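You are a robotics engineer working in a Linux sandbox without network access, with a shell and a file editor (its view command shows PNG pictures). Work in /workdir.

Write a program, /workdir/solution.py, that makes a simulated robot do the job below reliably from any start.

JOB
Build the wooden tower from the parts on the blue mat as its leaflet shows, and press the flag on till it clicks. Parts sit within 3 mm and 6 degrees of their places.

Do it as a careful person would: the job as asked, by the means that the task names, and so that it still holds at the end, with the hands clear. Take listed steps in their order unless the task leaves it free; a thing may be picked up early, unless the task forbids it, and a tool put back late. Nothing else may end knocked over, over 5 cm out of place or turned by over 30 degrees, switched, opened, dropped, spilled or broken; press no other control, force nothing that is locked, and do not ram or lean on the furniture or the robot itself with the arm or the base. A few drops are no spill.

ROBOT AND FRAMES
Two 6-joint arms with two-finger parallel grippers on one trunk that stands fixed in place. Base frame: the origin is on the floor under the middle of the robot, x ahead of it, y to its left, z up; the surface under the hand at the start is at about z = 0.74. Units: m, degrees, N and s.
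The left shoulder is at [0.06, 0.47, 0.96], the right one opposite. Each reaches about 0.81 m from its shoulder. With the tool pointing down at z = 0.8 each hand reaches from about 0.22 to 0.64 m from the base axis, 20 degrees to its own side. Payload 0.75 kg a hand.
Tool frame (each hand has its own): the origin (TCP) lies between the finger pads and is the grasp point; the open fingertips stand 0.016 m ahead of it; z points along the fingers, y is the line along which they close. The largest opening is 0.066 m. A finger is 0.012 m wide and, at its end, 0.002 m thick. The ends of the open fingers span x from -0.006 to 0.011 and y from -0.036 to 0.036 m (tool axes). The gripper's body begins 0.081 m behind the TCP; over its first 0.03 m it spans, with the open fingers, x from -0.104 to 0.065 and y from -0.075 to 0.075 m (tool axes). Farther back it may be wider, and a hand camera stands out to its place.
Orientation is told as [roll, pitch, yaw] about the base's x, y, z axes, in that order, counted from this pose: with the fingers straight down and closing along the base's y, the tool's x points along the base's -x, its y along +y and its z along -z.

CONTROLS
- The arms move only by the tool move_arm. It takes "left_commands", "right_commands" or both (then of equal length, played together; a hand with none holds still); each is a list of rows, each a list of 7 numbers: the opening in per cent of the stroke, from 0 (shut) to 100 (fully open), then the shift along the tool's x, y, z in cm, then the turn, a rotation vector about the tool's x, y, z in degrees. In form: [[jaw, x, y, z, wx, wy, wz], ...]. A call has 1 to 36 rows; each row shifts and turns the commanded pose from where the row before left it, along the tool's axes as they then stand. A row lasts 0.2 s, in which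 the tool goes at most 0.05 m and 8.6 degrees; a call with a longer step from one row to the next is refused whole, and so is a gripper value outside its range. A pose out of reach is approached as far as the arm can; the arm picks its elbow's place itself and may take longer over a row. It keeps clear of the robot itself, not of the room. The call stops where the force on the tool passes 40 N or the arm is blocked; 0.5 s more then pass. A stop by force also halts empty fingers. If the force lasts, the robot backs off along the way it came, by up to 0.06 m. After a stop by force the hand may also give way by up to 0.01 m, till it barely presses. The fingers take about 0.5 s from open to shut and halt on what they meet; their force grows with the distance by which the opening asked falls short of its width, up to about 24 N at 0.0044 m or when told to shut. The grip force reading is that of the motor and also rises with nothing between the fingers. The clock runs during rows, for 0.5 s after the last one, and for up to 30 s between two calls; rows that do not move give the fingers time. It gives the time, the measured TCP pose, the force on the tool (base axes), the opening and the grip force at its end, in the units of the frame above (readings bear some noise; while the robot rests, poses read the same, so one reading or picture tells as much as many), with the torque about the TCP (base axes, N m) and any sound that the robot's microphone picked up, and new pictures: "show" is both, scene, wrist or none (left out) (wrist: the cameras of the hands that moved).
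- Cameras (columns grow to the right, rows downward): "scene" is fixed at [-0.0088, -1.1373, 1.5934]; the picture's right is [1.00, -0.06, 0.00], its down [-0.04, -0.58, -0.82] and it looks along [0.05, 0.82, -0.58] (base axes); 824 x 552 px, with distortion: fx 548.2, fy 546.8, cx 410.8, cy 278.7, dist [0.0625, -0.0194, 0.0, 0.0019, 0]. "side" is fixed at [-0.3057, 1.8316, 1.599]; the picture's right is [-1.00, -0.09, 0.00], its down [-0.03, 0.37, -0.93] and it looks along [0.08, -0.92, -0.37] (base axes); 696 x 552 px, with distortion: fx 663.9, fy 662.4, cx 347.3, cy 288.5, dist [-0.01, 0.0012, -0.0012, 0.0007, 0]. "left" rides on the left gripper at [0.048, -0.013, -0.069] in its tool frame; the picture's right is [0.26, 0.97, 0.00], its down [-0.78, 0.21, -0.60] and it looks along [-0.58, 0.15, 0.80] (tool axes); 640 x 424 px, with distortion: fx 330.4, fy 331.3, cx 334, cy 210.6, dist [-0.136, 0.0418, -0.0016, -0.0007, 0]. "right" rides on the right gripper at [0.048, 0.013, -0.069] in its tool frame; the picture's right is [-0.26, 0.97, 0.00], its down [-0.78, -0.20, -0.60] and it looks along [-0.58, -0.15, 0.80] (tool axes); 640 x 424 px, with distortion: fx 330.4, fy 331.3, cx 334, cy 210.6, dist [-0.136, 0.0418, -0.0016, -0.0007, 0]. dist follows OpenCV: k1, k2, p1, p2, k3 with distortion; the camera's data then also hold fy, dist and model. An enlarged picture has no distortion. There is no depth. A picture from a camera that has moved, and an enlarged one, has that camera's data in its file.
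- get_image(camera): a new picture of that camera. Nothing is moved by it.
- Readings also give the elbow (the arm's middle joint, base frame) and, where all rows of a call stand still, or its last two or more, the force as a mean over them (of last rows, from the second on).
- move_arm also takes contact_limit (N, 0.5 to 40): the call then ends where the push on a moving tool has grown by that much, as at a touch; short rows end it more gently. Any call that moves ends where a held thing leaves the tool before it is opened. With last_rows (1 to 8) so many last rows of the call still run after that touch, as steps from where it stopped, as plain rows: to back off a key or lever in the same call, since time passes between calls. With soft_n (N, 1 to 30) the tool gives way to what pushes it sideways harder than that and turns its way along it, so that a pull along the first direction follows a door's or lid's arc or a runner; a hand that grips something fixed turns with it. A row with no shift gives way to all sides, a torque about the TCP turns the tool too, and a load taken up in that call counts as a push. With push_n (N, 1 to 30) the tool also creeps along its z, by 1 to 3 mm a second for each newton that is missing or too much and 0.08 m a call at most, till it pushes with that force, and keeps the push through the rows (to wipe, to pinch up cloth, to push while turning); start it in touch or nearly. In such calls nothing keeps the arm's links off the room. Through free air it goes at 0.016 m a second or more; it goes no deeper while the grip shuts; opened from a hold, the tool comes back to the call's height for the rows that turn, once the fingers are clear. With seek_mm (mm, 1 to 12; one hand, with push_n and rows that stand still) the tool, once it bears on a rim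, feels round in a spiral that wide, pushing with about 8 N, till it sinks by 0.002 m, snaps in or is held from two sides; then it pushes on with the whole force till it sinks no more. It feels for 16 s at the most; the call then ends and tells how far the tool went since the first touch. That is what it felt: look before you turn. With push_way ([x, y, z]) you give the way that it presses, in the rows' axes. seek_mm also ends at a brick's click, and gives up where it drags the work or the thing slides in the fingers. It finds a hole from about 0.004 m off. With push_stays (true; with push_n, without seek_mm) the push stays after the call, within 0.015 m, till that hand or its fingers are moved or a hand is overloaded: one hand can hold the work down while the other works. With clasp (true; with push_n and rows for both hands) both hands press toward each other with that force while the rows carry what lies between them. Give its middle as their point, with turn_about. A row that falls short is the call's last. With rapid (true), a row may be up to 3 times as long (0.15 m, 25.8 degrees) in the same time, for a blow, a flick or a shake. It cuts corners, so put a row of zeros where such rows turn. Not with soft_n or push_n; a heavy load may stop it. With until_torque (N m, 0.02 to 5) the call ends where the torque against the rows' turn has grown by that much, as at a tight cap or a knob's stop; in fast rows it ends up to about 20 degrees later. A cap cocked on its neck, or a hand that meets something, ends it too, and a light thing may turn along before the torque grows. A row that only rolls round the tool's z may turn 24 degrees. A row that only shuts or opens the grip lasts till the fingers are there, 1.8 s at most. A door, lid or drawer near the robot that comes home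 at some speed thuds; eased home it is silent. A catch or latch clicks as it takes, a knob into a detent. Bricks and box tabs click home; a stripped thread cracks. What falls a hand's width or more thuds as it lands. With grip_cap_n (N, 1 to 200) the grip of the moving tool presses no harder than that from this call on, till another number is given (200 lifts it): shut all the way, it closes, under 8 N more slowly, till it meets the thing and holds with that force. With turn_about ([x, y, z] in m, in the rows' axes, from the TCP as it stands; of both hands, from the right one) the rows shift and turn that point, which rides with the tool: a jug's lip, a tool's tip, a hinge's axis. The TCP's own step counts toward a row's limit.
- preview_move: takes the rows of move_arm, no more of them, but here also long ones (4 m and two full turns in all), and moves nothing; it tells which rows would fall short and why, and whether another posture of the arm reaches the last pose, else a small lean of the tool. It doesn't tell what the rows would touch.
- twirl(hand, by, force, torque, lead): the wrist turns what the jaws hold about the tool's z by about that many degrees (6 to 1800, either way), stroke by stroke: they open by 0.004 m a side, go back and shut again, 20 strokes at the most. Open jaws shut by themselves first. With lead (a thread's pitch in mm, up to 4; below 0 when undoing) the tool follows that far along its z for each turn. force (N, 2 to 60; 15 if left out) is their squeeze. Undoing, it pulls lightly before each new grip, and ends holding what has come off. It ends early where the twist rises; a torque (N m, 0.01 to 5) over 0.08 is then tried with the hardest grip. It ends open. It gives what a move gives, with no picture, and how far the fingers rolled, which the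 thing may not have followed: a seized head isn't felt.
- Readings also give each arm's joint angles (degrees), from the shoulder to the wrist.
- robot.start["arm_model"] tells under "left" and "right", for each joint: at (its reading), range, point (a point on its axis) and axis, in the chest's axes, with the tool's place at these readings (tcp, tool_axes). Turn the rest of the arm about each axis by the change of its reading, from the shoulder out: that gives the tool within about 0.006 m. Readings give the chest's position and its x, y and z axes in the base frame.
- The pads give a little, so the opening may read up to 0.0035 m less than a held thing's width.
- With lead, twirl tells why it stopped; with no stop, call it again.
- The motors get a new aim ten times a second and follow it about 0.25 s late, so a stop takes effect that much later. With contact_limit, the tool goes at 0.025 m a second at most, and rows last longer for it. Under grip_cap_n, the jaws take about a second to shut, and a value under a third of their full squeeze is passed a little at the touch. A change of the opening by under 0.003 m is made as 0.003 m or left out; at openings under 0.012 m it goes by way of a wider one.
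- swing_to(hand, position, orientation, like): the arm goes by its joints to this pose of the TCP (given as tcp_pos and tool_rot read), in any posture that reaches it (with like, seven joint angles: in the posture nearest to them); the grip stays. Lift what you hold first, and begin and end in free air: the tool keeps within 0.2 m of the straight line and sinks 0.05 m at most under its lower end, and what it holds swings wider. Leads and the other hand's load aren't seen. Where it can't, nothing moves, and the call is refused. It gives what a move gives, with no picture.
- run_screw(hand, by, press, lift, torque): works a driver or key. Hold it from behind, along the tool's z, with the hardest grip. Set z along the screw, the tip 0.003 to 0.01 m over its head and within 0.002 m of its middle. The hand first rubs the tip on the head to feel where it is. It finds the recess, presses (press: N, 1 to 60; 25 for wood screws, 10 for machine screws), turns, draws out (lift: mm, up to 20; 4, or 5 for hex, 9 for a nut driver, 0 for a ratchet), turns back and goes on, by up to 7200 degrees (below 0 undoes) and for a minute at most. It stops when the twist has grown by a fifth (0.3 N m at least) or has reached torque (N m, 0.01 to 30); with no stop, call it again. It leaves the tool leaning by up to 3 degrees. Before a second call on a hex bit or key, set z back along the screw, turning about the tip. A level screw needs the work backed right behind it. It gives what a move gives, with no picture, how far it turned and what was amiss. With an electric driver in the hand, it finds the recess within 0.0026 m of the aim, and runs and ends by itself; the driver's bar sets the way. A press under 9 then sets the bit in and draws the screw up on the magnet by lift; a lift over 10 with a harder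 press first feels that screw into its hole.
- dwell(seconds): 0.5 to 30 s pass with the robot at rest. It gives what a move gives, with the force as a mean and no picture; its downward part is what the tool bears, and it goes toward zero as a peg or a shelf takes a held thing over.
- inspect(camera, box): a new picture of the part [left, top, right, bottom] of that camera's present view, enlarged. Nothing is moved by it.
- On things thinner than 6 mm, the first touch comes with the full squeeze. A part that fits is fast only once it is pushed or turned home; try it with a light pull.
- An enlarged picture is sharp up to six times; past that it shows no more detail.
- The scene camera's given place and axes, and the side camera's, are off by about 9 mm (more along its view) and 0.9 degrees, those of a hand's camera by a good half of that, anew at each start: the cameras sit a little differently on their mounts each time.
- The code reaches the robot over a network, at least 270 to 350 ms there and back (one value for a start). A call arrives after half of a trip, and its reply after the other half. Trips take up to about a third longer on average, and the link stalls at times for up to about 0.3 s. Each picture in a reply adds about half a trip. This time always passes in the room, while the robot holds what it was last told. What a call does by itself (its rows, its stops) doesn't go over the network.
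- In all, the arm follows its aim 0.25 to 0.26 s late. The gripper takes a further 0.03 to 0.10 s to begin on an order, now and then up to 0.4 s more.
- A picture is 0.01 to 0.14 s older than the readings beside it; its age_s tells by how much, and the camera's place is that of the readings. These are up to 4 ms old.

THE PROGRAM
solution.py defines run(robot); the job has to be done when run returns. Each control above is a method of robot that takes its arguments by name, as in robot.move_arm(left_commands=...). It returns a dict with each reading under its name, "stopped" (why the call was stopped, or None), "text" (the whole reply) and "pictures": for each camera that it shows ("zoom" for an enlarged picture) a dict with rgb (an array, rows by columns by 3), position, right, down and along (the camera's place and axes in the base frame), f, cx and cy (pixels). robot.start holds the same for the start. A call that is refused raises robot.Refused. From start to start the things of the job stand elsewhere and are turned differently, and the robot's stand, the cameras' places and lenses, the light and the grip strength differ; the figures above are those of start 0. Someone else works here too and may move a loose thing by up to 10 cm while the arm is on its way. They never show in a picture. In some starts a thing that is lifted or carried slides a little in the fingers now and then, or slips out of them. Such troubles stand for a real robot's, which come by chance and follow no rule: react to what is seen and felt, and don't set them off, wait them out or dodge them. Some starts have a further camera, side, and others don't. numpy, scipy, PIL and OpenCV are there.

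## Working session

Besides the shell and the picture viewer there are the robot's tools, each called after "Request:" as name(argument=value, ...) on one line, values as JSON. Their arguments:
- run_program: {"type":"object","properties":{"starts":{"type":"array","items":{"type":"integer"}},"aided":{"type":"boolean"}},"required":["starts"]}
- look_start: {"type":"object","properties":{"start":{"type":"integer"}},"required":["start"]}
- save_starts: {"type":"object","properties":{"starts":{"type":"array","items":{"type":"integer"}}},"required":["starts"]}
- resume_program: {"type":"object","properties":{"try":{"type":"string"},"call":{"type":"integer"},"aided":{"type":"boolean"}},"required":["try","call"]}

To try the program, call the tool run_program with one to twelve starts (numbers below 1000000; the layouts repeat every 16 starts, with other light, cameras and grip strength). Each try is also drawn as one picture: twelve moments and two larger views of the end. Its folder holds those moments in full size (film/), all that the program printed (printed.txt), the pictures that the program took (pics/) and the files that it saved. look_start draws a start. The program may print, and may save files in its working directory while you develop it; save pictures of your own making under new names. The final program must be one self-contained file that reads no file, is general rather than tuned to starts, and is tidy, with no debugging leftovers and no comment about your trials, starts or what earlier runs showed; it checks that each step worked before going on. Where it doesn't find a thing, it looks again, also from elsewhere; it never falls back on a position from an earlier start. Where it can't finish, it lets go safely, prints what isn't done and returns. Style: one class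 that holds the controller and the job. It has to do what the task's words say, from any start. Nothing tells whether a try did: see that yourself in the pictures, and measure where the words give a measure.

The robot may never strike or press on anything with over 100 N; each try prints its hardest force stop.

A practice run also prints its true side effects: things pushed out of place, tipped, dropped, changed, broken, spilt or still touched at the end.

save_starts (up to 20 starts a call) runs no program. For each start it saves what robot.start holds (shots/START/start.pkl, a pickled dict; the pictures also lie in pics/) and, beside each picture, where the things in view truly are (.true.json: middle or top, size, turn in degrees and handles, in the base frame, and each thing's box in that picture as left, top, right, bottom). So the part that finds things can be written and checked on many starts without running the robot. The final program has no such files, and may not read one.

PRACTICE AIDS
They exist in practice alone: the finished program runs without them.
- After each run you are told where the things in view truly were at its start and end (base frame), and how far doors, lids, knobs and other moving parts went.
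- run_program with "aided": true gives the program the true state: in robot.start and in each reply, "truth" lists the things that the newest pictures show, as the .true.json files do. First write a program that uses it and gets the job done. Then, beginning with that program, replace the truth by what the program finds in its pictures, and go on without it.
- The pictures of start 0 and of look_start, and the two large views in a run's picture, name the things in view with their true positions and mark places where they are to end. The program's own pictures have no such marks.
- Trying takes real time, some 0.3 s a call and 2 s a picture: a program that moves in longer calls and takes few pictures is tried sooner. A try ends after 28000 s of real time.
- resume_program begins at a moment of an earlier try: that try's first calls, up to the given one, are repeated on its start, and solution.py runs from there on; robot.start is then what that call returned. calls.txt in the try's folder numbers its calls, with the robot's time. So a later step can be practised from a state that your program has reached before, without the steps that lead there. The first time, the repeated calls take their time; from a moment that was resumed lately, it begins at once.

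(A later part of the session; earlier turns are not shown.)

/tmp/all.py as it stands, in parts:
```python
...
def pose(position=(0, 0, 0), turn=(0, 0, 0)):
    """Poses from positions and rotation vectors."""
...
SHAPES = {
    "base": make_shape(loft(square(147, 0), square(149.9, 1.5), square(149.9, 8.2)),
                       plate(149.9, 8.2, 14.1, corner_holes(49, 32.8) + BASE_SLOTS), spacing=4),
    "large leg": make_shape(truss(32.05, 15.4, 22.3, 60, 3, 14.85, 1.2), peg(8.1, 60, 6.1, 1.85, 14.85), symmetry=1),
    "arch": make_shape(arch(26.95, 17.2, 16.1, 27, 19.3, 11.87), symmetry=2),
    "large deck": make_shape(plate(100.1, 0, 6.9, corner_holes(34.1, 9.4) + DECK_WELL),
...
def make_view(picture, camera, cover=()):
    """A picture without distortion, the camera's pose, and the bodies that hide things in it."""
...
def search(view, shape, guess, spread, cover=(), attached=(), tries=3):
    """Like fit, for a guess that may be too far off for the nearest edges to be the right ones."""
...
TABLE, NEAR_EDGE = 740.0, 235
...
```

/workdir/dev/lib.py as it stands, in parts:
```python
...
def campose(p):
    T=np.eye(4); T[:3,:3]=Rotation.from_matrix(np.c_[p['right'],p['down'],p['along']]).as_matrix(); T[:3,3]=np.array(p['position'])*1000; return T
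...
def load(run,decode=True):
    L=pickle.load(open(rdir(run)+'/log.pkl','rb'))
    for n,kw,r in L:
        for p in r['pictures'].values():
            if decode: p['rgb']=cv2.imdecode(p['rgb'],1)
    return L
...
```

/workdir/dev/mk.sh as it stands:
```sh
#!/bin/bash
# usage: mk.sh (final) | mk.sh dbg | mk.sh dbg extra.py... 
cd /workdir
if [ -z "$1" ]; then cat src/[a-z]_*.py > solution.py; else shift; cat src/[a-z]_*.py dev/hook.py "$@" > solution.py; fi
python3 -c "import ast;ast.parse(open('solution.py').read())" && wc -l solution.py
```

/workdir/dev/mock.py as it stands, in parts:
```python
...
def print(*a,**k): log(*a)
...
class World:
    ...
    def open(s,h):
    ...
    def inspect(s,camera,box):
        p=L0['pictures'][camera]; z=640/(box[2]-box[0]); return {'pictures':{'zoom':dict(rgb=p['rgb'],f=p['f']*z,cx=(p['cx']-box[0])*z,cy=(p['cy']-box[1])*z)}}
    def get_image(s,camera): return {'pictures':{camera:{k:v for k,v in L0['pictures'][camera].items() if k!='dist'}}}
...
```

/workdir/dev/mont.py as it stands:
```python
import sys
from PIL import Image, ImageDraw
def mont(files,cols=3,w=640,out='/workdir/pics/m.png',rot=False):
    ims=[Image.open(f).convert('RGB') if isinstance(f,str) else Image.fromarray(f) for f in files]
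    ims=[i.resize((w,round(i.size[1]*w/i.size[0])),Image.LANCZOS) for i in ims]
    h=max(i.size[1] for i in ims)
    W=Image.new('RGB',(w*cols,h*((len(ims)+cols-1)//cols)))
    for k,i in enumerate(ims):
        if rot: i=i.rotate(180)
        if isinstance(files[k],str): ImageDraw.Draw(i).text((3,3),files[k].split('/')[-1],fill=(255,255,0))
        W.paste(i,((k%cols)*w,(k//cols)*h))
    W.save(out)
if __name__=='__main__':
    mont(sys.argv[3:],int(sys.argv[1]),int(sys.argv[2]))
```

View /workdir/pics/m.png

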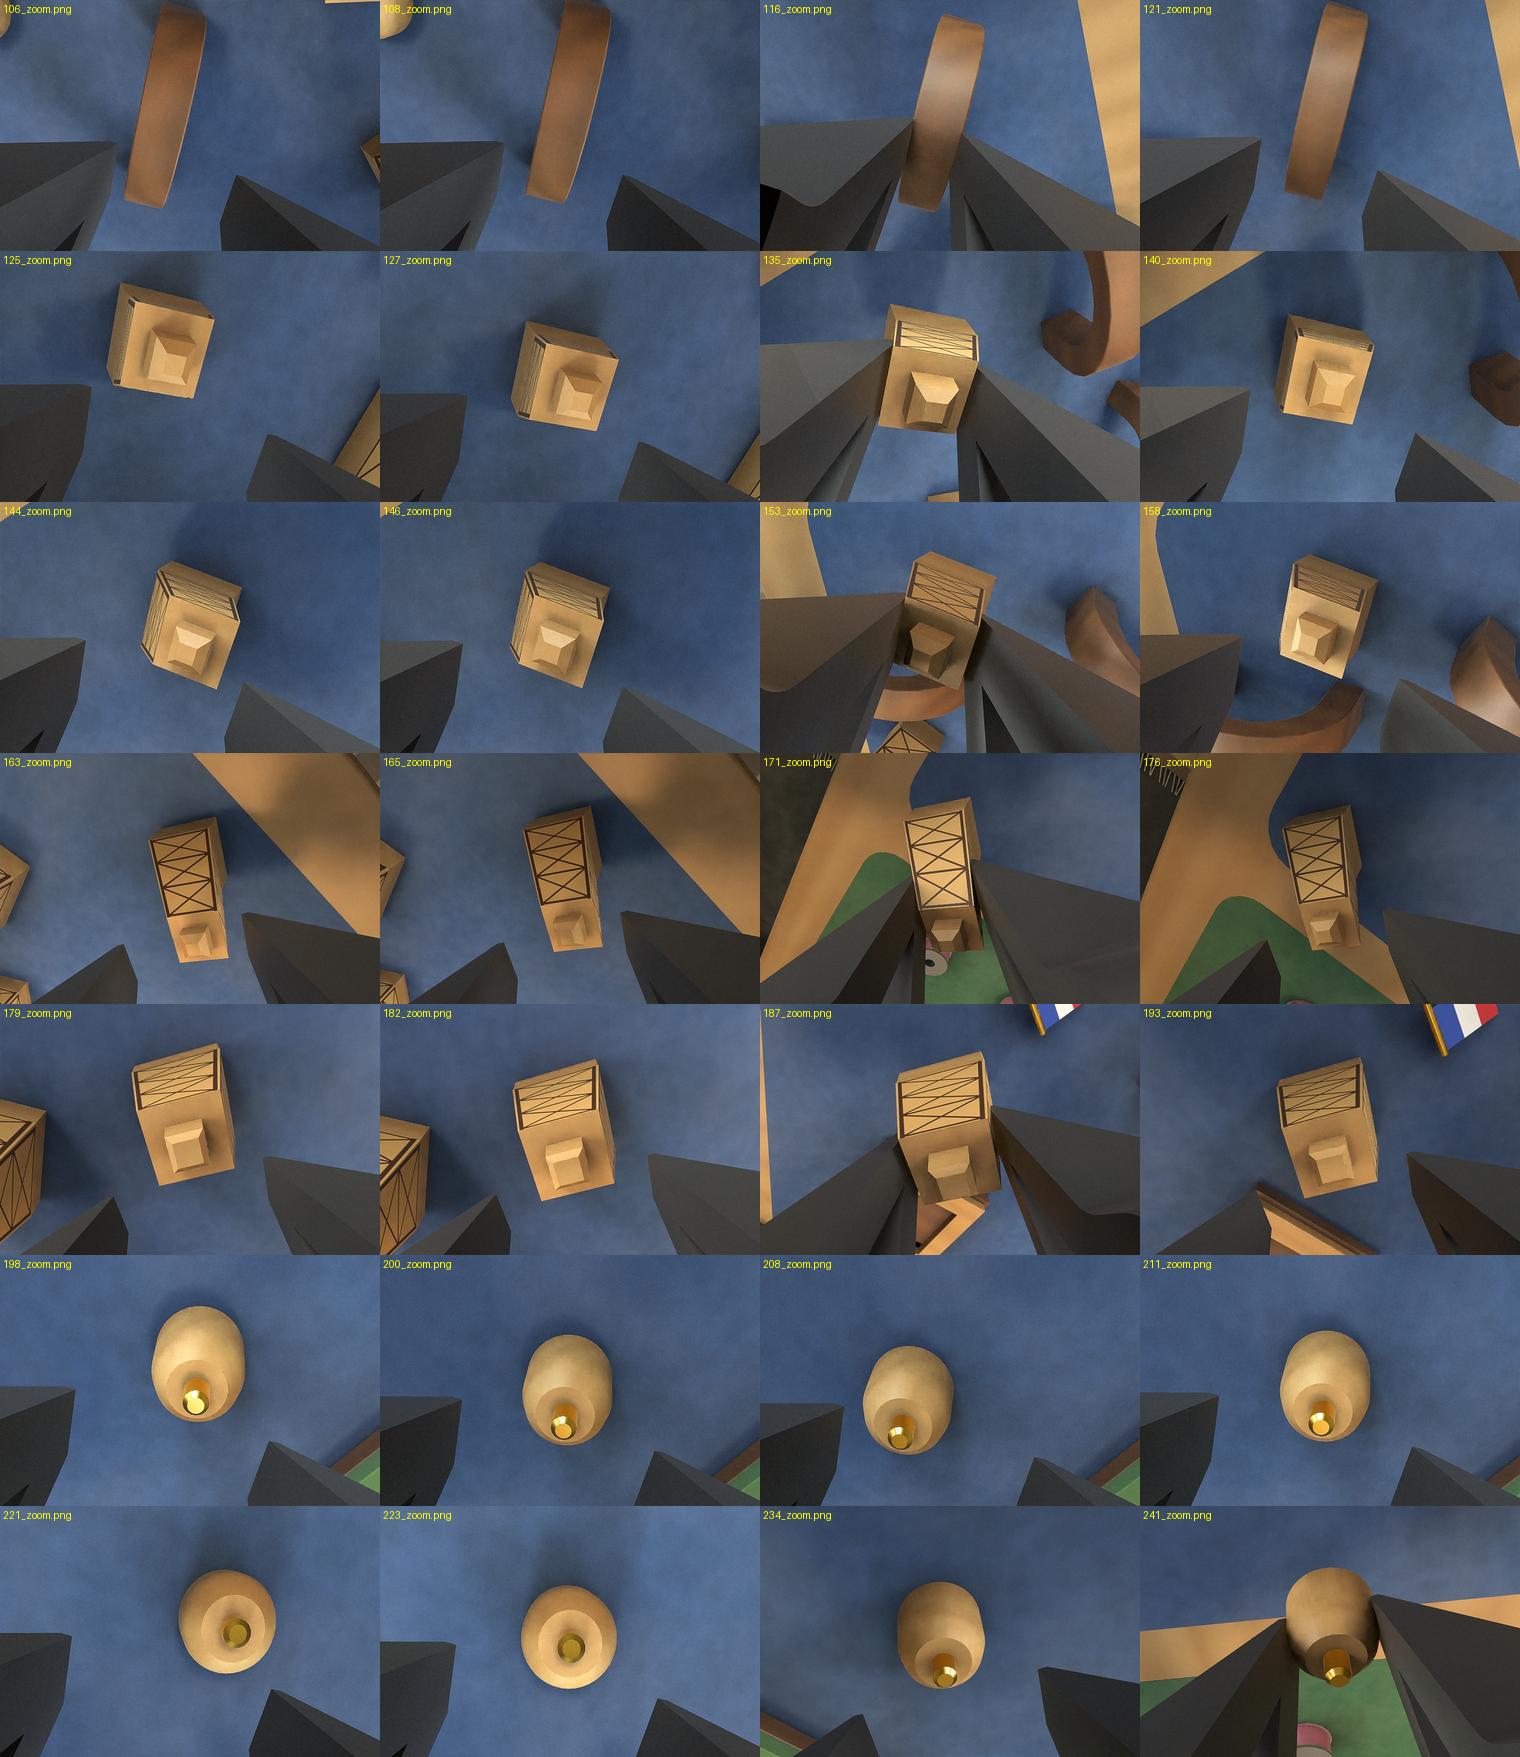

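```bash
cd /workdir; cat dev/hook.py | head -80; grep -n "def grip" -A22 src/e_ctrl.py; grep -n "dome" src/*.py | head -30
```

```text
import pickle, time, io, zlib, base64, traceback
np.set_printoptions(precision=2,suppress=True,linewidth=200)
U=np.array([1,1,1,1/DEG,1/DEG,1/DEG])
ALLSH={**SHAPES,'f-1':FINGERS[-1],'f1':FINGERS[1]}; SHID={id(v):k for k,v in ALLSH.items()}
class Pk(pickle.Pickler):
    def persistent_id(s,o): return SHID.get(id(o))
class Upk(pickle.Unpickler):
    def persistent_load(s,k): return ALLSH[k]
def dumps(o): f=io.BytesIO(); Pk(f).dump(o); return f.getvalue()
def loads(b): return Upk(io.BytesIO(b)).load()
class Recorder:
    def __init__(s,robot,first=0): s.r=robot; s.start=robot.start; s.Refused=robot.Refused; s.log=[('start',{},s.slim(robot.start))]; s.t0=time.time(); s.first=first; s.time=0
    def slim(s,r):
        r=dict(r); r['pictures']={k:{**p,'rgb':cv2.imencode('.png',np.ascontiguousarray(p['rgb']))[1]} for k,p in (r.get('pictures') or {}).items()}; return r
    def __getattr__(s,name):
        def call(**kw):
            r=getattr(s.r,name)(**kw); s.log.append((name,kw,s.slim(r))); s.time=r.get('time',s.time)
            snd=[l for l in r['text'].split('\n') if any(w in l for w in('click','sound','thud','crack','heard'))]
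            if snd or r['stopped']: ev('!!',snd,r['stopped'])
            return r
        return call
    def n(s): return len(s.log)-1+s.first
MOVES=[]; FITS=[]; CHECK=[]; EV=[]; CTX=[]; REC=[None]
def ev(*a): EV.append('%d %.0fs %s%s'%(REC[0].n(),REC[0].time,' '*len(CTX),' '.join(map(str,a))))
def brief(a):
    if isinstance(a,Record):
        if hasattr(a,'grasp'): t=a.part.pose@a.grasp if a.part.pose is not None else a.grasp; return '%s %s at %s tilt %.0f%s'%(a.arm.hand,a.part.name,t[:2,3].round(),np.degrees(np.arccos(-t[2,2].clip(-1,1))),'' if a.last else ' ->stop')
        return getattr(a,'name',None) or getattr(a,'hand','')
    if isinstance(a,np.ndarray) and a.shape==(4,4): return '%s y%.1f'%(a[:3,3].round(1),heading(a)/DEG)
    return a if isinstance(a,(bool,np.bool_,int,float,str)) else ''
def wrap(name,loud=True):
    f=getattr(TowerBuilder,name)
    def g(s,*a,**k):
        if loud: ev(name,*[brief(x) for x in a])
        CTX.append(name)
        try: r=f(s,*a,**k)
        except Exception as e:
            if not hasattr(e,'told'): ev('RAISE',repr(e)); e.told=1
            raise
        finally: CTX.pop()
        if loud and r is not None and name not in QUIET_RESULT: ev(' ->',brief(r))
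        return r
    setattr(TowerBuilder,name,g)
QUIET_RESULT=('first_sight',)
for _n in 'calibrate find_missing find_base pick release set_down slide_base find_hole sight press press_flag insert seat put_aside audit leave_seated move_away anchor true_up pinch_and_press'.split():
    if hasattr(TowerBuilder,_n): wrap(_n)
for _n in 'identify check check_held review examine find_faults'.split(): wrap(_n,False)
DEPTH=[0]
def wrapfit(f):
    def g(view,shape,guess,spread,*a,**k):
        DEPTH[0]+=1
        try: r=f(view,shape,guess,spread,*a,**k)
        finally: DEPTH[0]-=1
        if not DEPTH[0] and CTX and not (CTX[-1] in('identify','review') and f.__name__=='fit') and CTX[-1]!='calibrate':
            FITS.append(Record(i=REC[0].n(),ctx=CTX[-1],kind=f.__name__,shape=shape,guess=guess,spread=spread,a=a,k=k,r=r,view=Record(**{**vars(view),'rgb':None,'filtered':{}})))
            if CTX[-1]!='identify' and (CTX[-1]!='examine' or f.__name__!='refit' or r.seen>.25 and (r.score<.6 or not sits(1.5*offset(guess,r.pose),5))): ev('#%d'%(len(FITS)-1),CTX[-1],f.__name__,SHID[id(shape)],'sc %.2f seen %.2f'%(r.score,r.seen),(offset(guess,r.pose,shape.centre)*U).round(1))
        return r
    return g
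search,fit,refit=wrapfit(search),wrapfit(fit),wrapfit(refit)
_follow=TowerBuilder.follow
def follow_(s,arm,path,*a,**k):
    q0=arm.q; ok=_follow(s,arm,path,*a,**k); MOVES.append((arm.hand,q0,np.array(path),arm.aim.copy(),arm.q.copy(),REC[0].n()))
    if CTX and CTX[-1] in('insert','pick','press_flag','true_up','pinch_and_press','set_down','release','slide_base'):
        ev('  mv miss',(offset(forward(arm.hand,path[-1]+arm.error),s.tool(arm),PAD)*U).round(1),'F',s.reading[arm.hand+'_wrist_force'],'w %.1f'%arm.opening)
    return ok
TowerBuilder.follow=follow_
_play=TowerBuilder.play
def play_(s,arm,rows):
    r=_play(s,arm,rows)
    if r: ev('!! stop',r,[l for l in s.reading['text'].split('\n') if 'reach' in l])
    if CTX and CTX[-1]=='press': ev('  pad',apply(s.tool(arm),PAD[None])[0].round(1),'F',s.reading[arm.hand+'_wrist_force'],'w %.1f'%arm.opening)
    return r
TowerBuilder.play=play_
_leans=leans
def leans(looks):
    r=_leans(looks)
    if looks: ev('LEAN',*['%s %s'%(n[:2]+n.split()[-1][0],v.round(1)) for n,v in r.items() if n!='base' and v.any()])
    return r
_advance=TowerBuilder.advance
263:    def grip(self, arm, opening):
264-        arm.jaw = min(opening, FULL_OPENING)
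265-        self.send(arm, [arm.aim] * 2)
266-
267-    def park(self, arm):
268-        self.travel(arm, forward(arm.hand, PARKED), alone=False)
269-        arm.parked = True
270-
src/b_shapes.py:180:    "dome": make_shape(loft(circle(19.1, 0), circle(19.1, 9.9), circle(17.2, 13.8), circle(12.1, 17), smooth=(1, 2)),
src/d_plan.py:99:    "dome": all_round(7.5, 19, range(0, 90, 30)),
src/e_ctrl.py:29:    leaflet_step("dome", 1, (0, 0, 254), "cabin", 7),
src/e_ctrl.py:30:    leaflet_step("flag", 1, (0, 0, 271), "dome", 6),
src/g_find.py:6:        """The dome's yaw does not show from above, so a new sighting leaves it as it was."""
src/g_find.py:7:        return after @ spin(Z, heading(inv(after) @ before)) if part.name == "dome" else after
src/g_find.py:153:        Too little of the dome shows under the flag, so the flag stands for both.
src/g_find.py:155:        showing = [part for part in self.built() if part.name != "dome" or self.parts[-1].seat is None]
src/i_job.py:65:        """Shows the dome's underside to the other hand's camera, to learn how its square hole is turned."""
src/i_job.py:77:        dome, ahead = self.tool(arm) @ arm.in_hand, apply(other.mount, 200 * SIGHT_LINE[None])[0]
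src/i_job.py:80:        tools, other.jaw = pose(dome[:3, 3]) @ turns @ pose(-ahead), FULL_OPENING
src/i_job.py:81:        from_below = unit(dome[:3, 3] - (tools @ other.mount)[:, :3, 3]) @ dome[:3, 2]
src/i_job.py:83:        view = self.zoom(other, apply(dome, shape.corners), 22)
src/i_job.py:84:        fingers = [(digit, inv(dome) @ at) for digit, at in fingers_at(self.tool(arm), arm.opening)]
src/i_job.py:85:        hole = search(view, shape, dome, [6, 6, 6, 0.02, 0.02, 0.02], attached=fingers)
src/i_job.py:87:            cover = [(digit, pose(hole.pose[:3, 3] - dome[:3, 3]) @ dome @ at) for digit, at in fingers]
src/i_job.py:93:            raise RuntimeError("the dome's hole does not show")
src/i_job.py:94:        arm.in_hand = arm.in_hand @ spin(Z, heading(inv(dome) @ hole.pose))
src/i_job.py:299:        plan = self.plan_carry(parts, self.base.pose @ seats, HOLE_YAWS if step.name == "dome" else ())
src/i_job.py:303:        if step.name == "dome":
```

```bash
cd /workdir; cat > dev/t_width.py <<'E'
import glob,re,collections,numpy as np,pickle
W=collections.defaultdict(list)
for d in sorted(glob.glob('/workdir/runs/02[568]_start*')):
    ev=open(d+'/ev.txt').read().split('\n')
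    L=pickle.load(open(d+'/log.pkl','rb'))
    for l in ev:
        m=re.match(r'(\d+) \d+s +pick (left|right) (.*?) at .* tilt (\d+)',l)
        if not m: continue
        i=int(m[1]); h=m[2]
        for j in range(i+1,min(i+25,len(L))):
            n,kw,r=L[j]
            c=kw.get(h+'_commands')
            if n=='move_arm' and c and c[0][0]==0:
                W[m[3]].append((r[h+'_width']*1000,r[h+'_grip_force'],d[-2:],h[0],int(m[4]))); break
for k,v in W.items():
    w=np.array([x[0] for x in v]); print(k,len(w),np.percentile(w,[0,2,10,50,90,98,100]).round(1))
print(sorted((round(a,1),b,c,d,e) for a,b,c,d,e in W['dome']))
E
python3 dev/t_width.py; sed -n 60,110p src/d_plan.py
```

```text
arch 193 [10.  11.  11.  11.2 11.4 52.9 53.2]
middle shaft 51 [21.5 21.5 21.6 21.9 22.1 22.3 22.7]
cabin 40 [25.  25.1 25.1 25.2 25.5 25.6 25.7]
dome 48 [17.5 17.6 17.7 17.8 18.  18.  18.1]
base 34 [8.2 8.8 9.1 9.2 9.2 9.3 9.3]
large leg 160 [22.9 23.1 23.4 23.7 24.  24.1 25.1]
large deck 37 [36.  36.  36.1 36.3 36.3 36.4 36.5]
small leg 188 [14.4 14.5 14.6 14.8 15.  15.3 15.5]
small deck 37 [56.7 56.7 56.8 56.8 57.  57.  57. ]
wide shaft 46 [28.6 28.7 28.8 29.  29.4 30.  30.4]
narrow shaft 41 [16.5 16.6 16.7 16.9 17.2 17.4 17.7]
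flag 47 [12.8 12.8 12.9 13.  13.  13.2 13.2]
[(17.5, 25.2, '73', 'r', 30), (17.6, 32.8, '71', 'r', 40), (17.7, 28.8, '57', 'r', 30), (17.7, 30.8, '69', 'r', 20), (17.7, 31.1, '88', 'r', 30), (17.7, 32.5, '95', 'r', 20), (17.7, 33.3, '49', 'l', 0), (17.8, 24.8, '65', 'l', 20), (17.8, 25.3, '65', 'l', 0), (17.8, 25.7, '61', 'l', 10), (17.8, 25.9, '61', 'l', 20), (17.8, 27.0, '63', 'r', 20), (17.8, 27.2, '67', 'r', 20), (17.8, 27.3, '63', 'r', 20), (17.8, 28.2, '59', 'r', 20), (17.8, 29.6, '75', 'r', 20), (17.8, 29.8, '72', 'r', 40), (17.8, 31.7, '66', 'r', 30), (17.8, 32.7, '50', 'r', 30), (17.8, 32.7, '54', 'r', 20), (17.8, 32.8, '70', 'r', 0), (17.8, 32.9, '68', 'r', 31), (17.8, 33.1, '89', 'r', 30), (17.8, 33.1, '91', 'r', 20), (17.8, 33.2, '68', 'r', 31), (17.8, 33.2, '89', 'r', 30), (17.8, 33.4, '54', 'r', 0), (17.8, 33.4, '70', 'r', 20), (17.9, 30.5, '62', 'r', 20), (17.9, 30.9, '58', 'r', 0), (17.9, 31.4, '58', 'r', 10), (17.9, 32.7, '93', 'l', 10), (17.9, 32.7, '97', 'l', 20), (17.9, 32.9, '60', 'l', 31), (17.9, 33.0, '60', 'l', 10), (17.9, 33.1, '93', 'l', 10), (17.9, 33.2, '97', 'l', 0), (17.9, 33.4, '60', 'l', 10), (18.0, 24.3, '92', 'l', 30), (18.0, 28.0, '64', 'r', 20), (18.0, 29.7, '90', 'r', 0), (18.0, 30.3, '90', 'r', 10), (18.0, 30.4, '94', 'r', 20), (18.0, 31.4, '74', 'r', 10), (18.0, 32.2, '74', 'r', 0), (18.0, 33.1, '49', 'l', 20), (18.0, 33.1, '96', 'r', 20), (18.1, 26.4, '61', 'l', 10)]
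    lowest = apply(about, FINGER_POINTS[FINGER_POINTS[:, 2] > 15])[..., 2].min(-1)
    about = pose(np.multiply.outer((lowest[0, 0] - lowest).clip(0), Z)) @ about
    for point, line, width in pinches:
        frame = pose(point, Rotation.align_vectors([line], [Y])[0].as_rotvec())
        tools += list((shape.alike[:, None, None] @ frame @ about).reshape(-1, 4, 4))
        widths += [width] * (len(tools) - len(widths))
    keep = np.unique(np.round(tools, 3) + 0.0, axis=0, return_index=True)[1]
    tools, widths = np.array(tools)[keep], np.array(widths)[keep]
    return unblocked(shape, tools, tools, widths, widths + 10)


def twisted_grasps(name, at, degrees):
    """A resting part's grasps, twisted in six ways. The part turns square to the fingers as they shut."""
    grasps, axes = GRASPS[name], np.array([X, Y, Z, -X, -Y, -Z])
    twists = degrees * np.c_[np.outer(axes[:, 2] == 0, Z / 6), DEG * axes]
    tools = inv(at) @ nudge((at @ grasps.tools)[:, None], twists, PAD).reshape(-1, 4, 4)
    square_on, widths = (np.repeat(values, len(axes), axis=0) for values in (grasps.tools, grasps.widths))
    return unblocked(SHAPES[name], tools, square_on, widths, widths + 12 + (widths + 20) * degrees * DEG / 2)


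def leaning(point, lean, width):
    return [(point, np.r_[axis[:2] * np.cos(lean), -np.sin(lean)], width) for axis in (X, Y)]


def all_round(height, width, degrees):
    return [((0, 0, height), (np.cos(angle), np.sin(angle), 0), width) for angle in np.array(degrees) * DEG]


PINCHES = {
    "base": [((0, 70.7, 12), Y, 8.6), ((49, 70.2, 12), Y, 9.6), ((-49, 70.2, 12), Y, 9.6)],
    "large leg": leaning((8.7, 8.7, 42), 18 * DEG, 25),
    "arch": [((0, 0, 38), Y, 11.8), ((0, 0, 19), X, 54), ((21.7, 0, 19), X, 9.8), ((20, 0, 26), (0.92, 0, 0.39), 9.4)],
    "large deck": [((0, 31.5, 5.5), Y, 37)],
    "small leg": leaning((5, 5, 32), 15 * DEG, 16),
    "small deck": [((0, 0, 5.5), Y, 58)],
    "wide shaft": [((0, 0, 28), Y, 30)],
    "middle shaft": [((0, 0, 24), Y, 23)],
    "narrow shaft": [((0, 0, 21), Y, 18)],
    "cabin": [((0, 0, 7.5), Y, 26)],
    "dome": all_round(7.5, 19, range(0, 90, 30)),
    "flag": all_round(6.5, 14, range(-80, 81, 20)),
}
GRASPS = {name: make_grasps(SHAPES[name], pinches) for name, pinches in PINCHES.items()}
PRESSES = make_grasps(SHAPES["flag"], all_round(17.5, 2, [90]))


def onward_rests(name, at):
    """How a part may be set down on its way: upright or, if it is not, as it lies."""
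    return RESTS[name][:1] + [grounded(SHAPES[name], at)] * int(at[2, 2] < 0.9)
```

```bash
cd /workdir; sed -n '146,203p' runs/027_start77/calls.txt | awk '{printf "%s:%s(%.1f) ", $1, substr($4,1,4), $2-p; p=$2}'; echo; cat > solution.py <<'E'
def run(robot):
    print(robot.start["text"])
    r = robot.get_image(camera="left")
    r = robot.get_image(camera="right")
    r = robot.inspect(camera="scene", box=[450, 120, 750, 320])
    print(robot.dwell(seconds=1)["text"])
E
```

```text
146:swin(326.1) 147:move(3.9) 148:insp(0.4) 149:move(1.7) 150:insp(0.4) 151:move(2.2) 152:move(1.8) 153:move(1.5) 154:move(6.0) 155:insp(0.3) 156:move(2.0) 157:move(2.0) 158:move(2.3) 159:move(2.1) 160:insp(0.3) 161:swin(5.8) 162:move(4.6) 163:move(6.1) 164:insp(0.3) 165:move(1.8) 166:insp(0.3) 167:move(2.2) 168:move(1.6) 169:move(1.5) 170:move(1.9) 171:move(2.0) 172:swin(5.9) 173:move(1.8) 174:insp(0.3) 175:move(1.7) 176:insp(0.4) 177:move(2.1) 178:move(1.7) 179:move(1.4) 180:move(1.9) 181:move(2.1) 182:swin(6.2) 183:move(5.0) 184:move(4.8) 185:insp(0.4) 186:move(2.1) 187:insp(0.3) 188:move(2.2) 189:move(1.8) 190:move(1.6) 191:move(2.7) 192:move(2.0) 193:swin(6.4) 194:move(5.2) 195:move(5.0) 196:move(6.2) 197:insp(0.4) 198:move(2.2) 199:move(1.8) 200:move(1.4) 201:move(5.3) 202:move(4.8) 203:insp(0.4) 
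```

Request:
resume_program(try="027_start77", call=169)

```text
start 77: the program ran to its end; ended at 381 s after 4 calls; force stops 0; side effects: tw dome is still touched; picture: runs/029_start77/film.png
truly, at the start (base frame, m): tower base middle [0.564, -0.006, 0.747], turned -84.0 degrees; large tower leg middle [0.622, 0.144, 0.773], turned -91.0 degrees; large tower leg middle [0.583, 0.249, 0.773], turned -5.0 degrees; large tower leg middle [0.461, 0.147, 0.773], turned -92.0 degrees; large tower leg middle [0.477, 0.234, 0.773], turned 152.0 degrees; tower arch middle [0.386, 0.035, 0.762], turned -94.0 degrees; tower arch middle [0.295, 0.202, 0.762], turned 170.0 degrees; tower arch middle [0.559, -0.119, 0.762], turned 11.0 degrees; tower arch middle [0.313, 0.321, 0.762], turned 166.0 degrees; large tower deck middle [0.589, -0.231, 0.746], turned 8.0 degrees; small tower leg middle [0.302, 0.039, 0.766], turned -131.0 degrees; small tower leg middle [0.347, -0.016, 0.766], turned -167.0 degrees; small tower leg middle [0.374, 0.133, 0.766], turned 156.0 degrees; small tower leg middle [0.28, -0.047, 0.766], turned -124.0 degrees; small tower deck middle [0.455, -0.199, 0.746], turned -110.0 degrees; wide tower shaft middle [0.35, -0.109, 0.765], turned -174.0 degrees
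truly, at the end (base frame, m): tower base middle [0.564, -0.006, 0.747], turned -84.0 degrees; large tower leg middle [0.622, 0.144, 0.773], turned -91.0 degrees; large tower leg middle [0.583, 0.249, 0.773], turned -5.0 degrees; large tower leg middle [0.461, 0.147, 0.773], turned -92.0 degrees; large tower leg middle [0.477, 0.234, 0.773], turned 152.0 degrees; tower arch middle [0.374, 0.203, 0.762], turned 140.0 degrees; tower arch middle [0.295, 0.202, 0.762], turned 170.0 degrees; tower arch middle [0.559, -0.119, 0.762], turned 11.0 degrees; tower arch middle [0.313, 0.321, 0.762], turned 166.0 degrees; large tower deck middle [0.589, -0.231, 0.746], turned 8.0 degrees; small tower leg middle [0.319, 0.23, 0.766], turned 160.0 degrees; small tower leg middle [0.284, 0.154, 0.766], turned -40.0 degrees; small tower leg middle [0.374, 0.133, 0.766], turned 156.0 degrees; small tower leg middle [0.286, -0.25, 0.766], turned 140.0 degrees; small tower deck middle [0.455, -0.199, 0.746], turned -110.0 degrees; wide tower shaft middle [0.35, -0.109, 0.765], turned -174.0 degrees
time: 377.2
left_tcp_pos: [0.4412, 0.0172, 0.773]
left_tool_rot: [-0.3, -8.9, -61.1]
left_wrist_force: [-3.2, 3.3, 6.9]
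left_mean force: [-5.6, 5.87, 5.42]
left_ft_torque: [-0.01, 0.07, -0.05]
left_width: 0.0037
left_grip_force: 32.9
left_joint angles: [49.2, 56.0, 0.0, 55.2, 2.4, 60.2, -13.0]
left_elbow: [0.244, 0.2569, 1.0791]
right_tcp_pos: [0.3517, -0.4672, 1.0756]
right_tool_rot: [1.2, 1.1, -0.4]
right_wrist_force: [4.1, 1.3, 0.1]
right_mean force: [3.75, 0.96, 0.78]
right_ft_torque: [-0.02, -0.04, -0.07]
right_width: 0.033
right_grip_force: 0.1
right_joint angles: [-0.3, -12.0, 0.0, 100.2, 1.2, 93.0, 0.1]
right_elbow: [0.056, -0.47, 1.2659]
left joints allow a turn about the tool's z of: [160.0, -180.0]
chest position: [-0.0001, -0.0001, 0.9601]
chest axes: [[1.0, 0.0, 0.0001], [0.0, 1.0, 0.0], [-0.0001, 0.0, 1.0]]
time: 380.6
left_tcp_pos: [0.4413, 0.0171, 0.7729]
left_tool_rot: [-0.3, -8.9, -61.1]
left_wrist_force: [-3.1, 2.8, 5.9]
left_mean force: [-3.64, 3.46, 6.57]
left_ft_torque: [0.0, 0.05, -0.07]
left_width: 0.0037
left_grip_force: 32.5
left_joint angles: [49.2, 56.0, 0.0, 55.2, 2.4, 60.2, -13.0]
left_elbow: [0.244, 0.2569, 1.0791]
right_tcp_pos: [0.3515, -0.4673, 1.0757]
right_tool_rot: [1.2, 1.1, -0.4]
right_wrist_force: [3.2, 0.9, 0.2]
right_mean force: [3.7, 0.81, 0.75]
right_ft_torque: [-0.04, -0.08, -0.09]
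right_width: 0.033
right_grip_force: 0.0
right_joint angles: [-0.3, -12.0, 0.0, 100.2, 1.2, 93.0, 0.1]
right_elbow: [0.056, -0.47, 1.2659]
chest position: [-0.0001, -0.0001, 0.9601]
chest axes: [[1.0, 0.0, 0.0001], [0.0, 1.0, 0.0], [-0.0001, 0.0, 1.0]]
```

```bash
cd /workdir; dev/mk.sh; cat src/g_find.py; grep -n "def settled" -A16 src/*.py; grep -n "def grounded" -A10 src/*.py; sed -n '/^def refit/,/^def candidates/p' src/c_vision.py
```

```text
1851 solution.py

    # ------------------------------------------------------------ finding the parts

    @staticmethod
    def keep_yaw(part, before, after):
        """The dome's yaw does not show from above, so a new sighting leaves it as it was."""
        return after @ spin(Z, heading(inv(after) @ before)) if part.name == "dome" else after

    def close_look(self, arm, part, at, spread):
        """Fits a part near a pose, in an enlarged picture of that place."""
        view = self.zoom(arm, apply(at, part.shape.corners), 15)
        found = search(view, part.shape, at, spread, self.bodies(part))
        found.pose = self.keep_yaw(part, at, found.pose)
        return found

    def check(self, arm, part, spread):
        """Makes sure that a loose part, or the base, is still there, and sees exactly where."""
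        found = self.close_look(arm, part, part.pose, spread)
        if found.score < 0.55:
            self.lose(part, part.pose)
            raise RuntimeError(f"the {part.name} is not where it was")
        part.pose = found.pose

    def check_held(self, arm, view=None):
        """Measures how the held part sits between the fingers, in which it may have slid. Tells whether that worked."""
        shape, tool = arm.held.shape, self.tool(arm)
        view = moved(view or self.zoom(arm, apply(tool @ arm.in_hand, shape.corners), 12), inv(tool))
        found = refit(view, shape, arm.in_hand, [0.8, 1, 0.8, 0.025, 0.012, 0.025], [4, 1, 4, 0.03, 0.15, 0.03],
                      [(body, inv(tool) @ at) for body, at in self.tower(arm.held)], 0.77)
        if found.score > 0.5:
            arm.in_hand = self.keep_yaw(arm.held, arm.in_hand, found.pose)
        return found.score > 0.5

    def review(self, arm, view):
        """Takes for missing whatever part should show in the view but is no longer there."""
        for part in self.loose():
            found = fit(view, part.shape, part.pose, [2, 2, 2, 0.02, 0.02, 0.05], cover=self.bodies(part))
            if found.seen > 0.7 and found.score < 0.55:
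                found = self.close_look(arm, part, part.pose, [3, 3, 2, 0.02, 0.02, 0.05])
                part.pose = found.pose if found.score > 0.55 else None

    def identify(self, arm, target, reach, disorder):
        """Looks round the target for the missing parts, and keeps those that bear a closer look."""
        view = self.enlarge(arm, [174, 0, 494, 212])
        self.review(arm, view)
        view.cover += self.bodies()
        self.blue |= on_table(view, view.rgb[..., 2] > 1.22 * view.rgb[..., 0])
        platforms = [(shape, at) for shape, at in self.tower() if shape.radius > 70]
        levels = cv2.dilate(height_map(platforms, TABLE, 0), np.ones((21, 21)))
        names, guesses, spread = {part.name for part in self.missing()}, [], np.array(disorder.spread)
        for name, rests in [(name, rests) for name in sorted(names) for rests in disorder.rests(name)]:
            shape, count = SHAPES[name], 6 + 12 // len(names)
            for at in candidates(view, shape, rests, target, reach, lambda spots: levels[cells(spots)], count):
                found = fit(view, shape, at, 1.5 * spread, (2.5, 2, 1.4, 1))
                if (found.score > 0.48 and found.seen > 0.55 and found.pose[0, 3] > NEAR_EDGE
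                        and wooden(view, shape, found.pose)):
                    guesses.append(Record(name=name, shape=shape, centre=centre_of(shape, found.pose), **vars(found)))
        guesses.sort(key=lambda guess: -guess.score - guess.shape.radius / 300)
        while guesses := [guess for guess in guesses if any(part.name == guess.name for part in self.missing())
                          and not any(overlap(guess, part) for part in self.loose())]:
            view = self.zoom(arm, apply(guesses[0].pose, guesses[0].shape.corners), 15)
            near = np.array([np.linalg.norm(guess.centre - guesses[0].centre) < 20 for guess in guesses])
            fits = [(guess.name, search(view, guess.shape, guess.pose, spread, self.bodies()))
                    for guess in itertools.compress(guesses, near)]
            name, found = max(fits, key=lambda entry: entry[1].score * (entry[1].seen > 0.55))
            if found.score > disorder.least and found.seen > 0.55:
                next(part for part in self.missing() if part.name == name).pose = found.pose
            guesses = list(itertools.compress(guesses, ~near))

    def survey(self, stations, distance, yaw, disorder):
        """Each hand looks over its side of the table from these stations, as long as parts are missing."""
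        for arm, side in zip(self.arms.values(), (1, -1)):
            for x, y in stations:
                target = np.array([x, side * y, TABLE])
                if (self.missing() or stations is WIDE_STATIONS) and self.face(arm, target, distance, side * yaw, 0.1):
                    self.identify(arm, target, 0.65 * distance, disorder)

    def nearest_arm(self, point):
        return min(self.arms.values(), key=lambda arm: np.linalg.norm(point - SHOULDER[arm.hand]))

    def look_round(self, target, disorder):
        """Looks for the missing parts near a target, from up to three sides."""
        arm = self.nearest_arm(target)
        for yaw, tilt in ((0, 0.1), (-1, 0.3), (1, 0.3)):
            if self.missing() and self.face(arm, target, 380, yaw, tilt):
                self.identify(arm, target, 150, disorder)

    def find_missing(self, thorough=False):
        """Looks for the missing parts near the place where one was lost, and then over the whole table."""
        self.search_due = False
        for disorder, yaws in ((FALLEN, (0.3, -0.7)), (LEANING, (-0.3,)))[:1 + thorough]:
            if self.lost_at is not None:
                self.look_round(self.lost_at, disorder)
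            for yaw in yaws:
                self.survey(CLOSE_STATIONS, 380, yaw, disorder)

    def find_base(self):
        """Finds the base again, with all that stands on it, after it has been moved."""
        before, shape = self.base.pose, self.base.shape
        arm, middle = self.nearest_arm(before[:3, 3]), before[:3, 3]
        for yaw in (0, -0.8, 0.8):
            if self.face(arm, middle, 450, yaw, 0.15):
                view = self.view(arm, self.snapshot(arm))
                guesses = [before] + candidates(view, shape, RESTS["base"][:1], middle, 150, lambda spots: TABLE, 8)
                fits = [fit(view, shape, at, [5, 5, 2, 0.01, 0.01, 0.1], (3, 2, 1.5, 1, 1),
                            cover=[(part.shape, at @ part.seat) for part in self.built()]) for at in guesses]
                found = max(fits, key=lambda f: f.score * (f.seen > 0.25))
                if found.score > 0.5:
                    self.base.pose, self.base_lost = level(turned_like(found.pose, before)), False
                    return
        raise RuntimeError("the base is nowhere to be seen")

    # ------------------------------------------------------------ checking the tower

    def examine(self, arm, parts):
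        """Fits each of these parts of the tower in one picture, in the tower's own axes."""
        seats, back = [(part.shape, part.seat) for part in self.built()], inv(self.base.pose)
        corners = np.concatenate([apply(self.base.pose @ part.seat, part.shape.corners) for part in parts])
        view = self.zoom(arm, corners, 10)
        view.cover += [(part.shape, part.pose) for part in self.loose()]
        tower = search(view, self.base.shape, self.base.pose, [3, 3, 2, 0.004, 0.004, 0.015], attached=seats)
        view = moved(view, inv(tower.pose))
        return [refit(view, part.shape, part.seat, [0.6, 0.6, 0.6, 0.015, 0.015, 0.02], [3, 3, 3, 0.1, 0.1, 0.1],
                      [(shape, back @ at) for shape, at in self.tower(part)], 0.7) for part in parts]

    def find_faults(self, parts, looks):
        """Looks at parts of the tower from the side, and from more sides while any seems amiss.

        Returns those that are, each with its pose, or with None if it is gone. The sound fits are added to the looks.
        """
        middle = np.mean([centre_of(part.shape, self.base.pose @ part.seat) for part in parts], 0)
        votes, poses = np.zeros(len(parts)), [None] * len(parts)
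        for yaw, tilt in ((-0.9, 0.45), (-0.2, 0.3), (-1.4, 0.3)):
            for arm, side in zip(self.arms.values(), (1, -1)):
                fits = self.examine(arm, parts) if self.face(arm, middle, 310, side * yaw, tilt) else []
                looks.append([])
                for k, (part, found) in enumerate(zip(parts, fits)):
                    miss = offset(part.seat, found.pose, part.shape.centre)
                    good = found.score > 0.5 and sits(miss, 5) and np.linalg.norm(miss[:3]) < 1.7
                    votes[k] += (found.seen > 0.25) * found.seen * (1 if good else -1)
                    if good and found.seen > 0.3:
                        looks[-1].append((part, found))
                    elif found.score > 0.6 and found.seen > 0.4:
                        poses[k] = self.base.pose @ found.pose
            if votes.min() >= 0:
                break
        return [(part, at) for part, at, vote in zip(parts, poses, votes) if vote < -0.6]

    def audit(self):
        """Checks the whole tower. What does not sit in its seat, and all above it, counts as loose again.

        The small deck ties the upper pictures to the lower ones.
        Too little of the dome shows under the flag, so the flag stands for both.
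        """
        showing = [part for part in self.built() if part.name != "dome" or self.parts[-1].seat is None]
        lower = [part for part in [self.base] + showing if part.seat[2, 3] < 125]
        upper, looks = [part for part in showing if part.seat[2, 3] > 115], []
        faults = self.find_faults(lower, looks) + (self.find_faults(upper, looks) if len(upper) > 1 else [])
        if any(part is self.base for part, _ in faults):
            self.lose(self.base, None)
            raise RuntimeError("the tower is not where it was")
        self.audit_due, self.lean = False, leans(looks)
        lowest = min((part.seat[2, 3] for part, _ in faults), default=np.inf)
        for part in self.built():
            if part.seat[2, 3] > lowest:
                part.pose, part.seat = self.base.pose @ part.seat, None
        for part, at in faults:
            print(f"Not in its seat: {part.name}")
            part.pose, part.seat = at, None
            if at is None:
                self.lose(part, self.base.pose)
src/d_plan.py:116:def settled(t):
src/d_plan.py-117-    """The level pose in place of one that is nearly so."""
src/d_plan.py-118-    return level(t) if t[2, 2] > np.cos(4 * DEG) and abs(t[2, 3] - TABLE) < 6 else t
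src/d_plan.py-119-
src/d_plan.py-120-
src/d_plan.py-121-def sits(miss, depth):
src/d_plan.py-122-    """Whether a part that is off its place by this offset is in a seat of that depth."""
src/d_plan.py-123-    return (abs(miss) < [2.6, 2.6, depth / 2 + 0.7, 4 * DEG, 4 * DEG, 5 * DEG]).all()
src/d_plan.py-124-
src/d_plan.py-125-
src/d_plan.py-126-def varied(costs, failures):
src/d_plan.py-127-    """Costs with a scatter that grows with the number of failures, so that another way gets its turn."""
src/d_plan.py-128-    return costs + min(failures, 8) * np.random.default_rng(failures).random(costs.shape)
src/d_plan.py-129-
src/d_plan.py-130-
src/d_plan.py-131-def cells(points):
src/d_plan.py-132-    return tuple(np.moveaxis((points[..., :2] - MAP_CORNER).clip(0, MAP_SIZE - 1).astype(int), -1, 0))
src/b_shapes.py:127:def grounded(shape, at):
src/b_shapes.py-128-    """A pose that is turned like the given one, with the centre over the origin and the lowest corner level with it."""
src/b_shapes.py-129-    return pose(-np.r_[centre_of(shape, at)[:2], apply(at, shape.corners)[:, 2].min()]) @ at
src/b_shapes.py-130-
src/b_shapes.py-131-
src/b_shapes.py-132-def resting_poses(shape):
src/b_shapes.py-133-    """The ways a shape can rest firmly, upright first."""
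src/b_shapes.py-134-    mass = np.average([s.mean(0) for s in shape.solids], 0, [ConvexHull(s).volume for s in shape.solids])
src/b_shapes.py-135-    faces, downs = ConvexHull(shape.corners).equations, [-Z]
src/b_shapes.py-136-    for face in faces[np.argsort(-faces @ np.r_[mass, 1])]:
src/b_shapes.py-137-        feet = mass - (face @ np.r_[mass, 1]) * (face[:3] + 0.05 * np.cross(face[:3], [X, Y, Z, -X, -Y, -Z]))
def refit(view, shape, guess, usual, disturbed, cover, enough):
    """Like search within the usual spread. If that scores less than enough, a clearly better pose in the wider one."""
    near = search(view, shape, guess, usual, cover)
    far = near if near.score > enough or near.seen < 0.2 else search(view, shape, guess, disturbed, cover)
    return far if far.score > near.score + 0.055 else near


def leans(looks):
    """How far each level of the tower stands off the base's axis, within the play of its joints.

    A look pairs parts with their fits in one picture, whose own pose is a little off as well.
    """
    names, doubt = list(SHAPES), np.diag([0.2, 0.2, 0.2, 0.002, 0.002, 0.01]) ** 2
    spread = np.r_[0.001, 0.001, [3] * (2 * len(names) - 2), [5, 5, 5, 0.006, 0.006, 0.03] * len(looks)]
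    unknowns, normal, pull = np.eye(len(spread)), np.diag(spread ** -2), np.zeros(len(spread))
    for k, look in enumerate(looks):
        for part, found in look:
            slope = unknowns[2 * len(names) + 6 * k:][:6].copy()
            slope[:3] += np.cross(slope[3:].T, centre_of(part.shape, part.seat)).T
            slope[:2] += unknowns[2 * names.index(part.name):][:2]
            weighted = slope.T @ found.information @ inv(np.eye(6) + doubt @ found.information)
            normal += weighted @ slope
            pull += weighted @ offset(part.seat, found.pose, part.shape.centre)
    return dict(zip(names, np.linalg.solve(normal, pull).reshape(-1, 2)))


def wooden(view, shape, at):
    """Whether a fair share of a body has the colour of wood, or of brass."""
    red, green, blue = view.rgb[silhouette(view, [(shape, at)]) > 0].T
    return np.mean((red > 1.08 * green) & (green > 1.08 * blue)) > 0.25


def overlap(one, other):
    """Whether two parts share too much room for both to be there."""
    return any(within(a.shape, apply(inv(a.pose) @ b.pose, b.shape.points), 0.8).mean() > 0.15
               for a, b in ((one, other), (other, one)))


def candidates(view, shape, rests, middle, reach, level, count):
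```

```bash
cd /workdir; cat dev/fin.py | head -50; sed -n '/^def make_view/,/^def project/p' src/c_vision.py; grep -n "def perched" -A10 src/*.py; cat runs/027_start77/pics/198_zoom.json | head -c 700
```

```text
# fin.py RUN : last close-ups of the tower's top, and an independent measurement of the upper parts
exec(open('/workdir/dev/lib.py').read())
ims=[]
for d in sorted(glob.glob('/workdir/runs/%s_start*'%sys.argv[1])):
    fs=sorted(glob.glob(d+'/pics/*_zoom.png'),key=lambda f:int(os.path.basename(f).split('_')[0]))
    im=cv2.imread(fs[-int(sys.argv[2])])[...,::-1].copy(); h,w=im.shape[:2]; im=im[:,w//2-int(h*.33):w//2+int(h*.33)].copy()
    cv2.putText(im,d.split('start')[1],(5,30),0,1,(255,255,0),2); ims.append(im)
mont(ims,6,330)
print(im.shape)
def make_view(picture, camera, cover=()):
    """A picture without distortion, the camera's pose, and the bodies that hide things in it."""
    rgb, focal, middle = picture["rgb"], picture["f"], np.array([picture["cx"], picture["cy"]])
    if "dist" in picture:
        lens, ideal = (np.array([[focal, 0, middle[0]], [0, fy, middle[1]], [0, 0, 1]])
                       for fy in (picture["fy"], focal))
        maps = cv2.initUndistortRectifyMap(lens, np.array(picture["dist"]), None, ideal, rgb.shape[1::-1], cv2.CV_32FC1)
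        rgb = cv2.remap(rgb, *maps, cv2.INTER_CUBIC)
    return Record(rgb=rgb.astype("f4"), focal=focal, middle=middle, size=np.array(rgb.shape[1::-1]),
                  camera=camera, eye=camera[:3, 3], cover=list(cover), filtered={})


def moved(view, by):
    """The same picture, with the camera and the cover moved by a pose."""
    camera, cover = by @ view.camera, [(shape, by @ at) for shape, at in view.cover]
    return Record(**{**vars(view), "camera": camera, "eye": camera[:3, 3], "cover": cover})


def project(view, points):
src/e_ctrl.py:94:    def perched(self):
src/e_ctrl.py-95-        """The loose parts that lie on the tower, the highest first."""
src/e_ctrl.py-96-        back = inv(self.base.pose)
src/e_ctrl.py-97-        parts = [part for part in self.loose() if abs(centre_of(part.shape, back @ part.pose)[:2]).max() < 75]
src/e_ctrl.py-98-        return sorted(parts, key=lambda part: -part.pose[2, 3])
src/e_ctrl.py-99-
src/e_ctrl.py-100-    def tower(self, but=None):
src/e_ctrl.py-101-        parts = [self.base] + self.built() if self.base.pose is not None else []
src/e_ctrl.py-102-        return [(part.shape, self.base.pose @ part.seat) for part in parts if part is not but]
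src/e_ctrl.py-103-
src/e_ctrl.py-104-    def bodies(self, but=None):
{"position": [0.4007, 0.069, 0.8623], "right": [0.7215, 0.6916, -0.0341], "down": [0.5124, -0.5001, 0.698], "along": [0.4658, -0.521, -0.7153], "f": 884.2, "cx": 316.5, "cy": 544.2, "age_s": 0.03}
```

```bash
cd /workdir; cat > dev/t_dome.py <<'E'
exec(open('/workdir/dev/lib.py').read())
d='/workdir/runs/027_start77/pics/'
for n in (198,200,208,211,221,223,234):
    p=json.load(open(d+'%d_zoom.json'%n)); p['rgb']=cv2.imread(d+'%d_zoom.png'%n)[...,::-1]
    v=make_view(p,campose(p)); sh=SHAPES['dome']
    m=((v.rgb[...,0]>1.3*v.rgb[...,2])&(v.rgb[...,0]>90)).astype('u1'); k,lab,st,ce=cv2.connectedComponentsWithStats(m); c=ce[1+st[1:,4].argmax()]
    ray=v.camera[:3,:3]@np.r_[(c-v.middle)/v.focal,1]; out=[]
    for h in range(-20,30,5):
        at=pose(v.eye+ray*(TABLE+h+sh.centre[2]-v.eye[2])/ray[2]-sh.centre)
        f=search(v,sh,at,[3,3,2,.012,.012,.05]); out.append('%d>%.1f %.2f'%(h,f.pose[2,3]-TABLE,f.score))
    print(n,' | '.join(out))
E
python3 dev/t_dome.py
```

```text
198 -20>-19.6 0.45 | -15>-15.8 0.42 | -10>-4.5 0.46 | -5>4.7 0.65 | 0>7.0 0.82 | 5>7.1 0.82 | 10>7.2 0.82 | 15>7.3 0.82 | 20>7.4 0.82 | 25>22.7 0.40
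200 -20>-20.1 0.46 | -15>-14.6 0.44 | -10>-5.8 0.50 | -5>4.2 0.64 | 0>6.8 0.82 | 5>6.9 0.82 | 10>7.0 0.82 | 15>7.1 0.82 | 20>7.2 0.82 | 25>21.1 0.43
208 -20>-17.7 0.41 | -15>-13.1 0.47 | -10>-0.0 0.52 | -5>6.4 0.83 | 0>6.5 0.83 | 5>6.6 0.83 | 10>6.7 0.83 | 15>6.8 0.83 | 20>7.0 0.82 | 25>20.3 0.39
211 -20>-20.4 0.42 | -15>-13.5 0.44 | -10>2.6 0.60 | -5>4.0 0.66 | 0>6.7 0.84 | 5>6.9 0.84 | 10>7.0 0.83 | 15>7.1 0.83 | 20>7.2 0.83 | 25>20.4 0.43
221 -20>-12.8 0.38 | -15>-11.6 0.39 | -10>-7.8 0.37 | -5>7.1 0.64 | 0>10.2 0.83 | 5>10.3 0.83 | 10>10.4 0.83 | 15>10.5 0.83 | 20>10.7 0.83 | 25>10.8 0.82
223 -20>-16.3 0.31 | -15>-8.7 0.39 | -10>-7.4 0.42 | -5>5.3 0.48 | 0>11.2 0.82 | 5>11.3 0.82 | 10>11.4 0.82 | 15>11.6 0.81 | 20>11.7 0.81 | 25>11.8 0.81
234 -20>-15.8 0.36 | -15>-13.2 0.38 | -10>4.6 0.81 | -5>4.7 0.81 | 0>4.8 0.81 | 5>5.0 0.81 | 10>5.1 0.81 | 15>5.2 0.81 | 20>12.0 0.46 | 25>20.7 0.35
```

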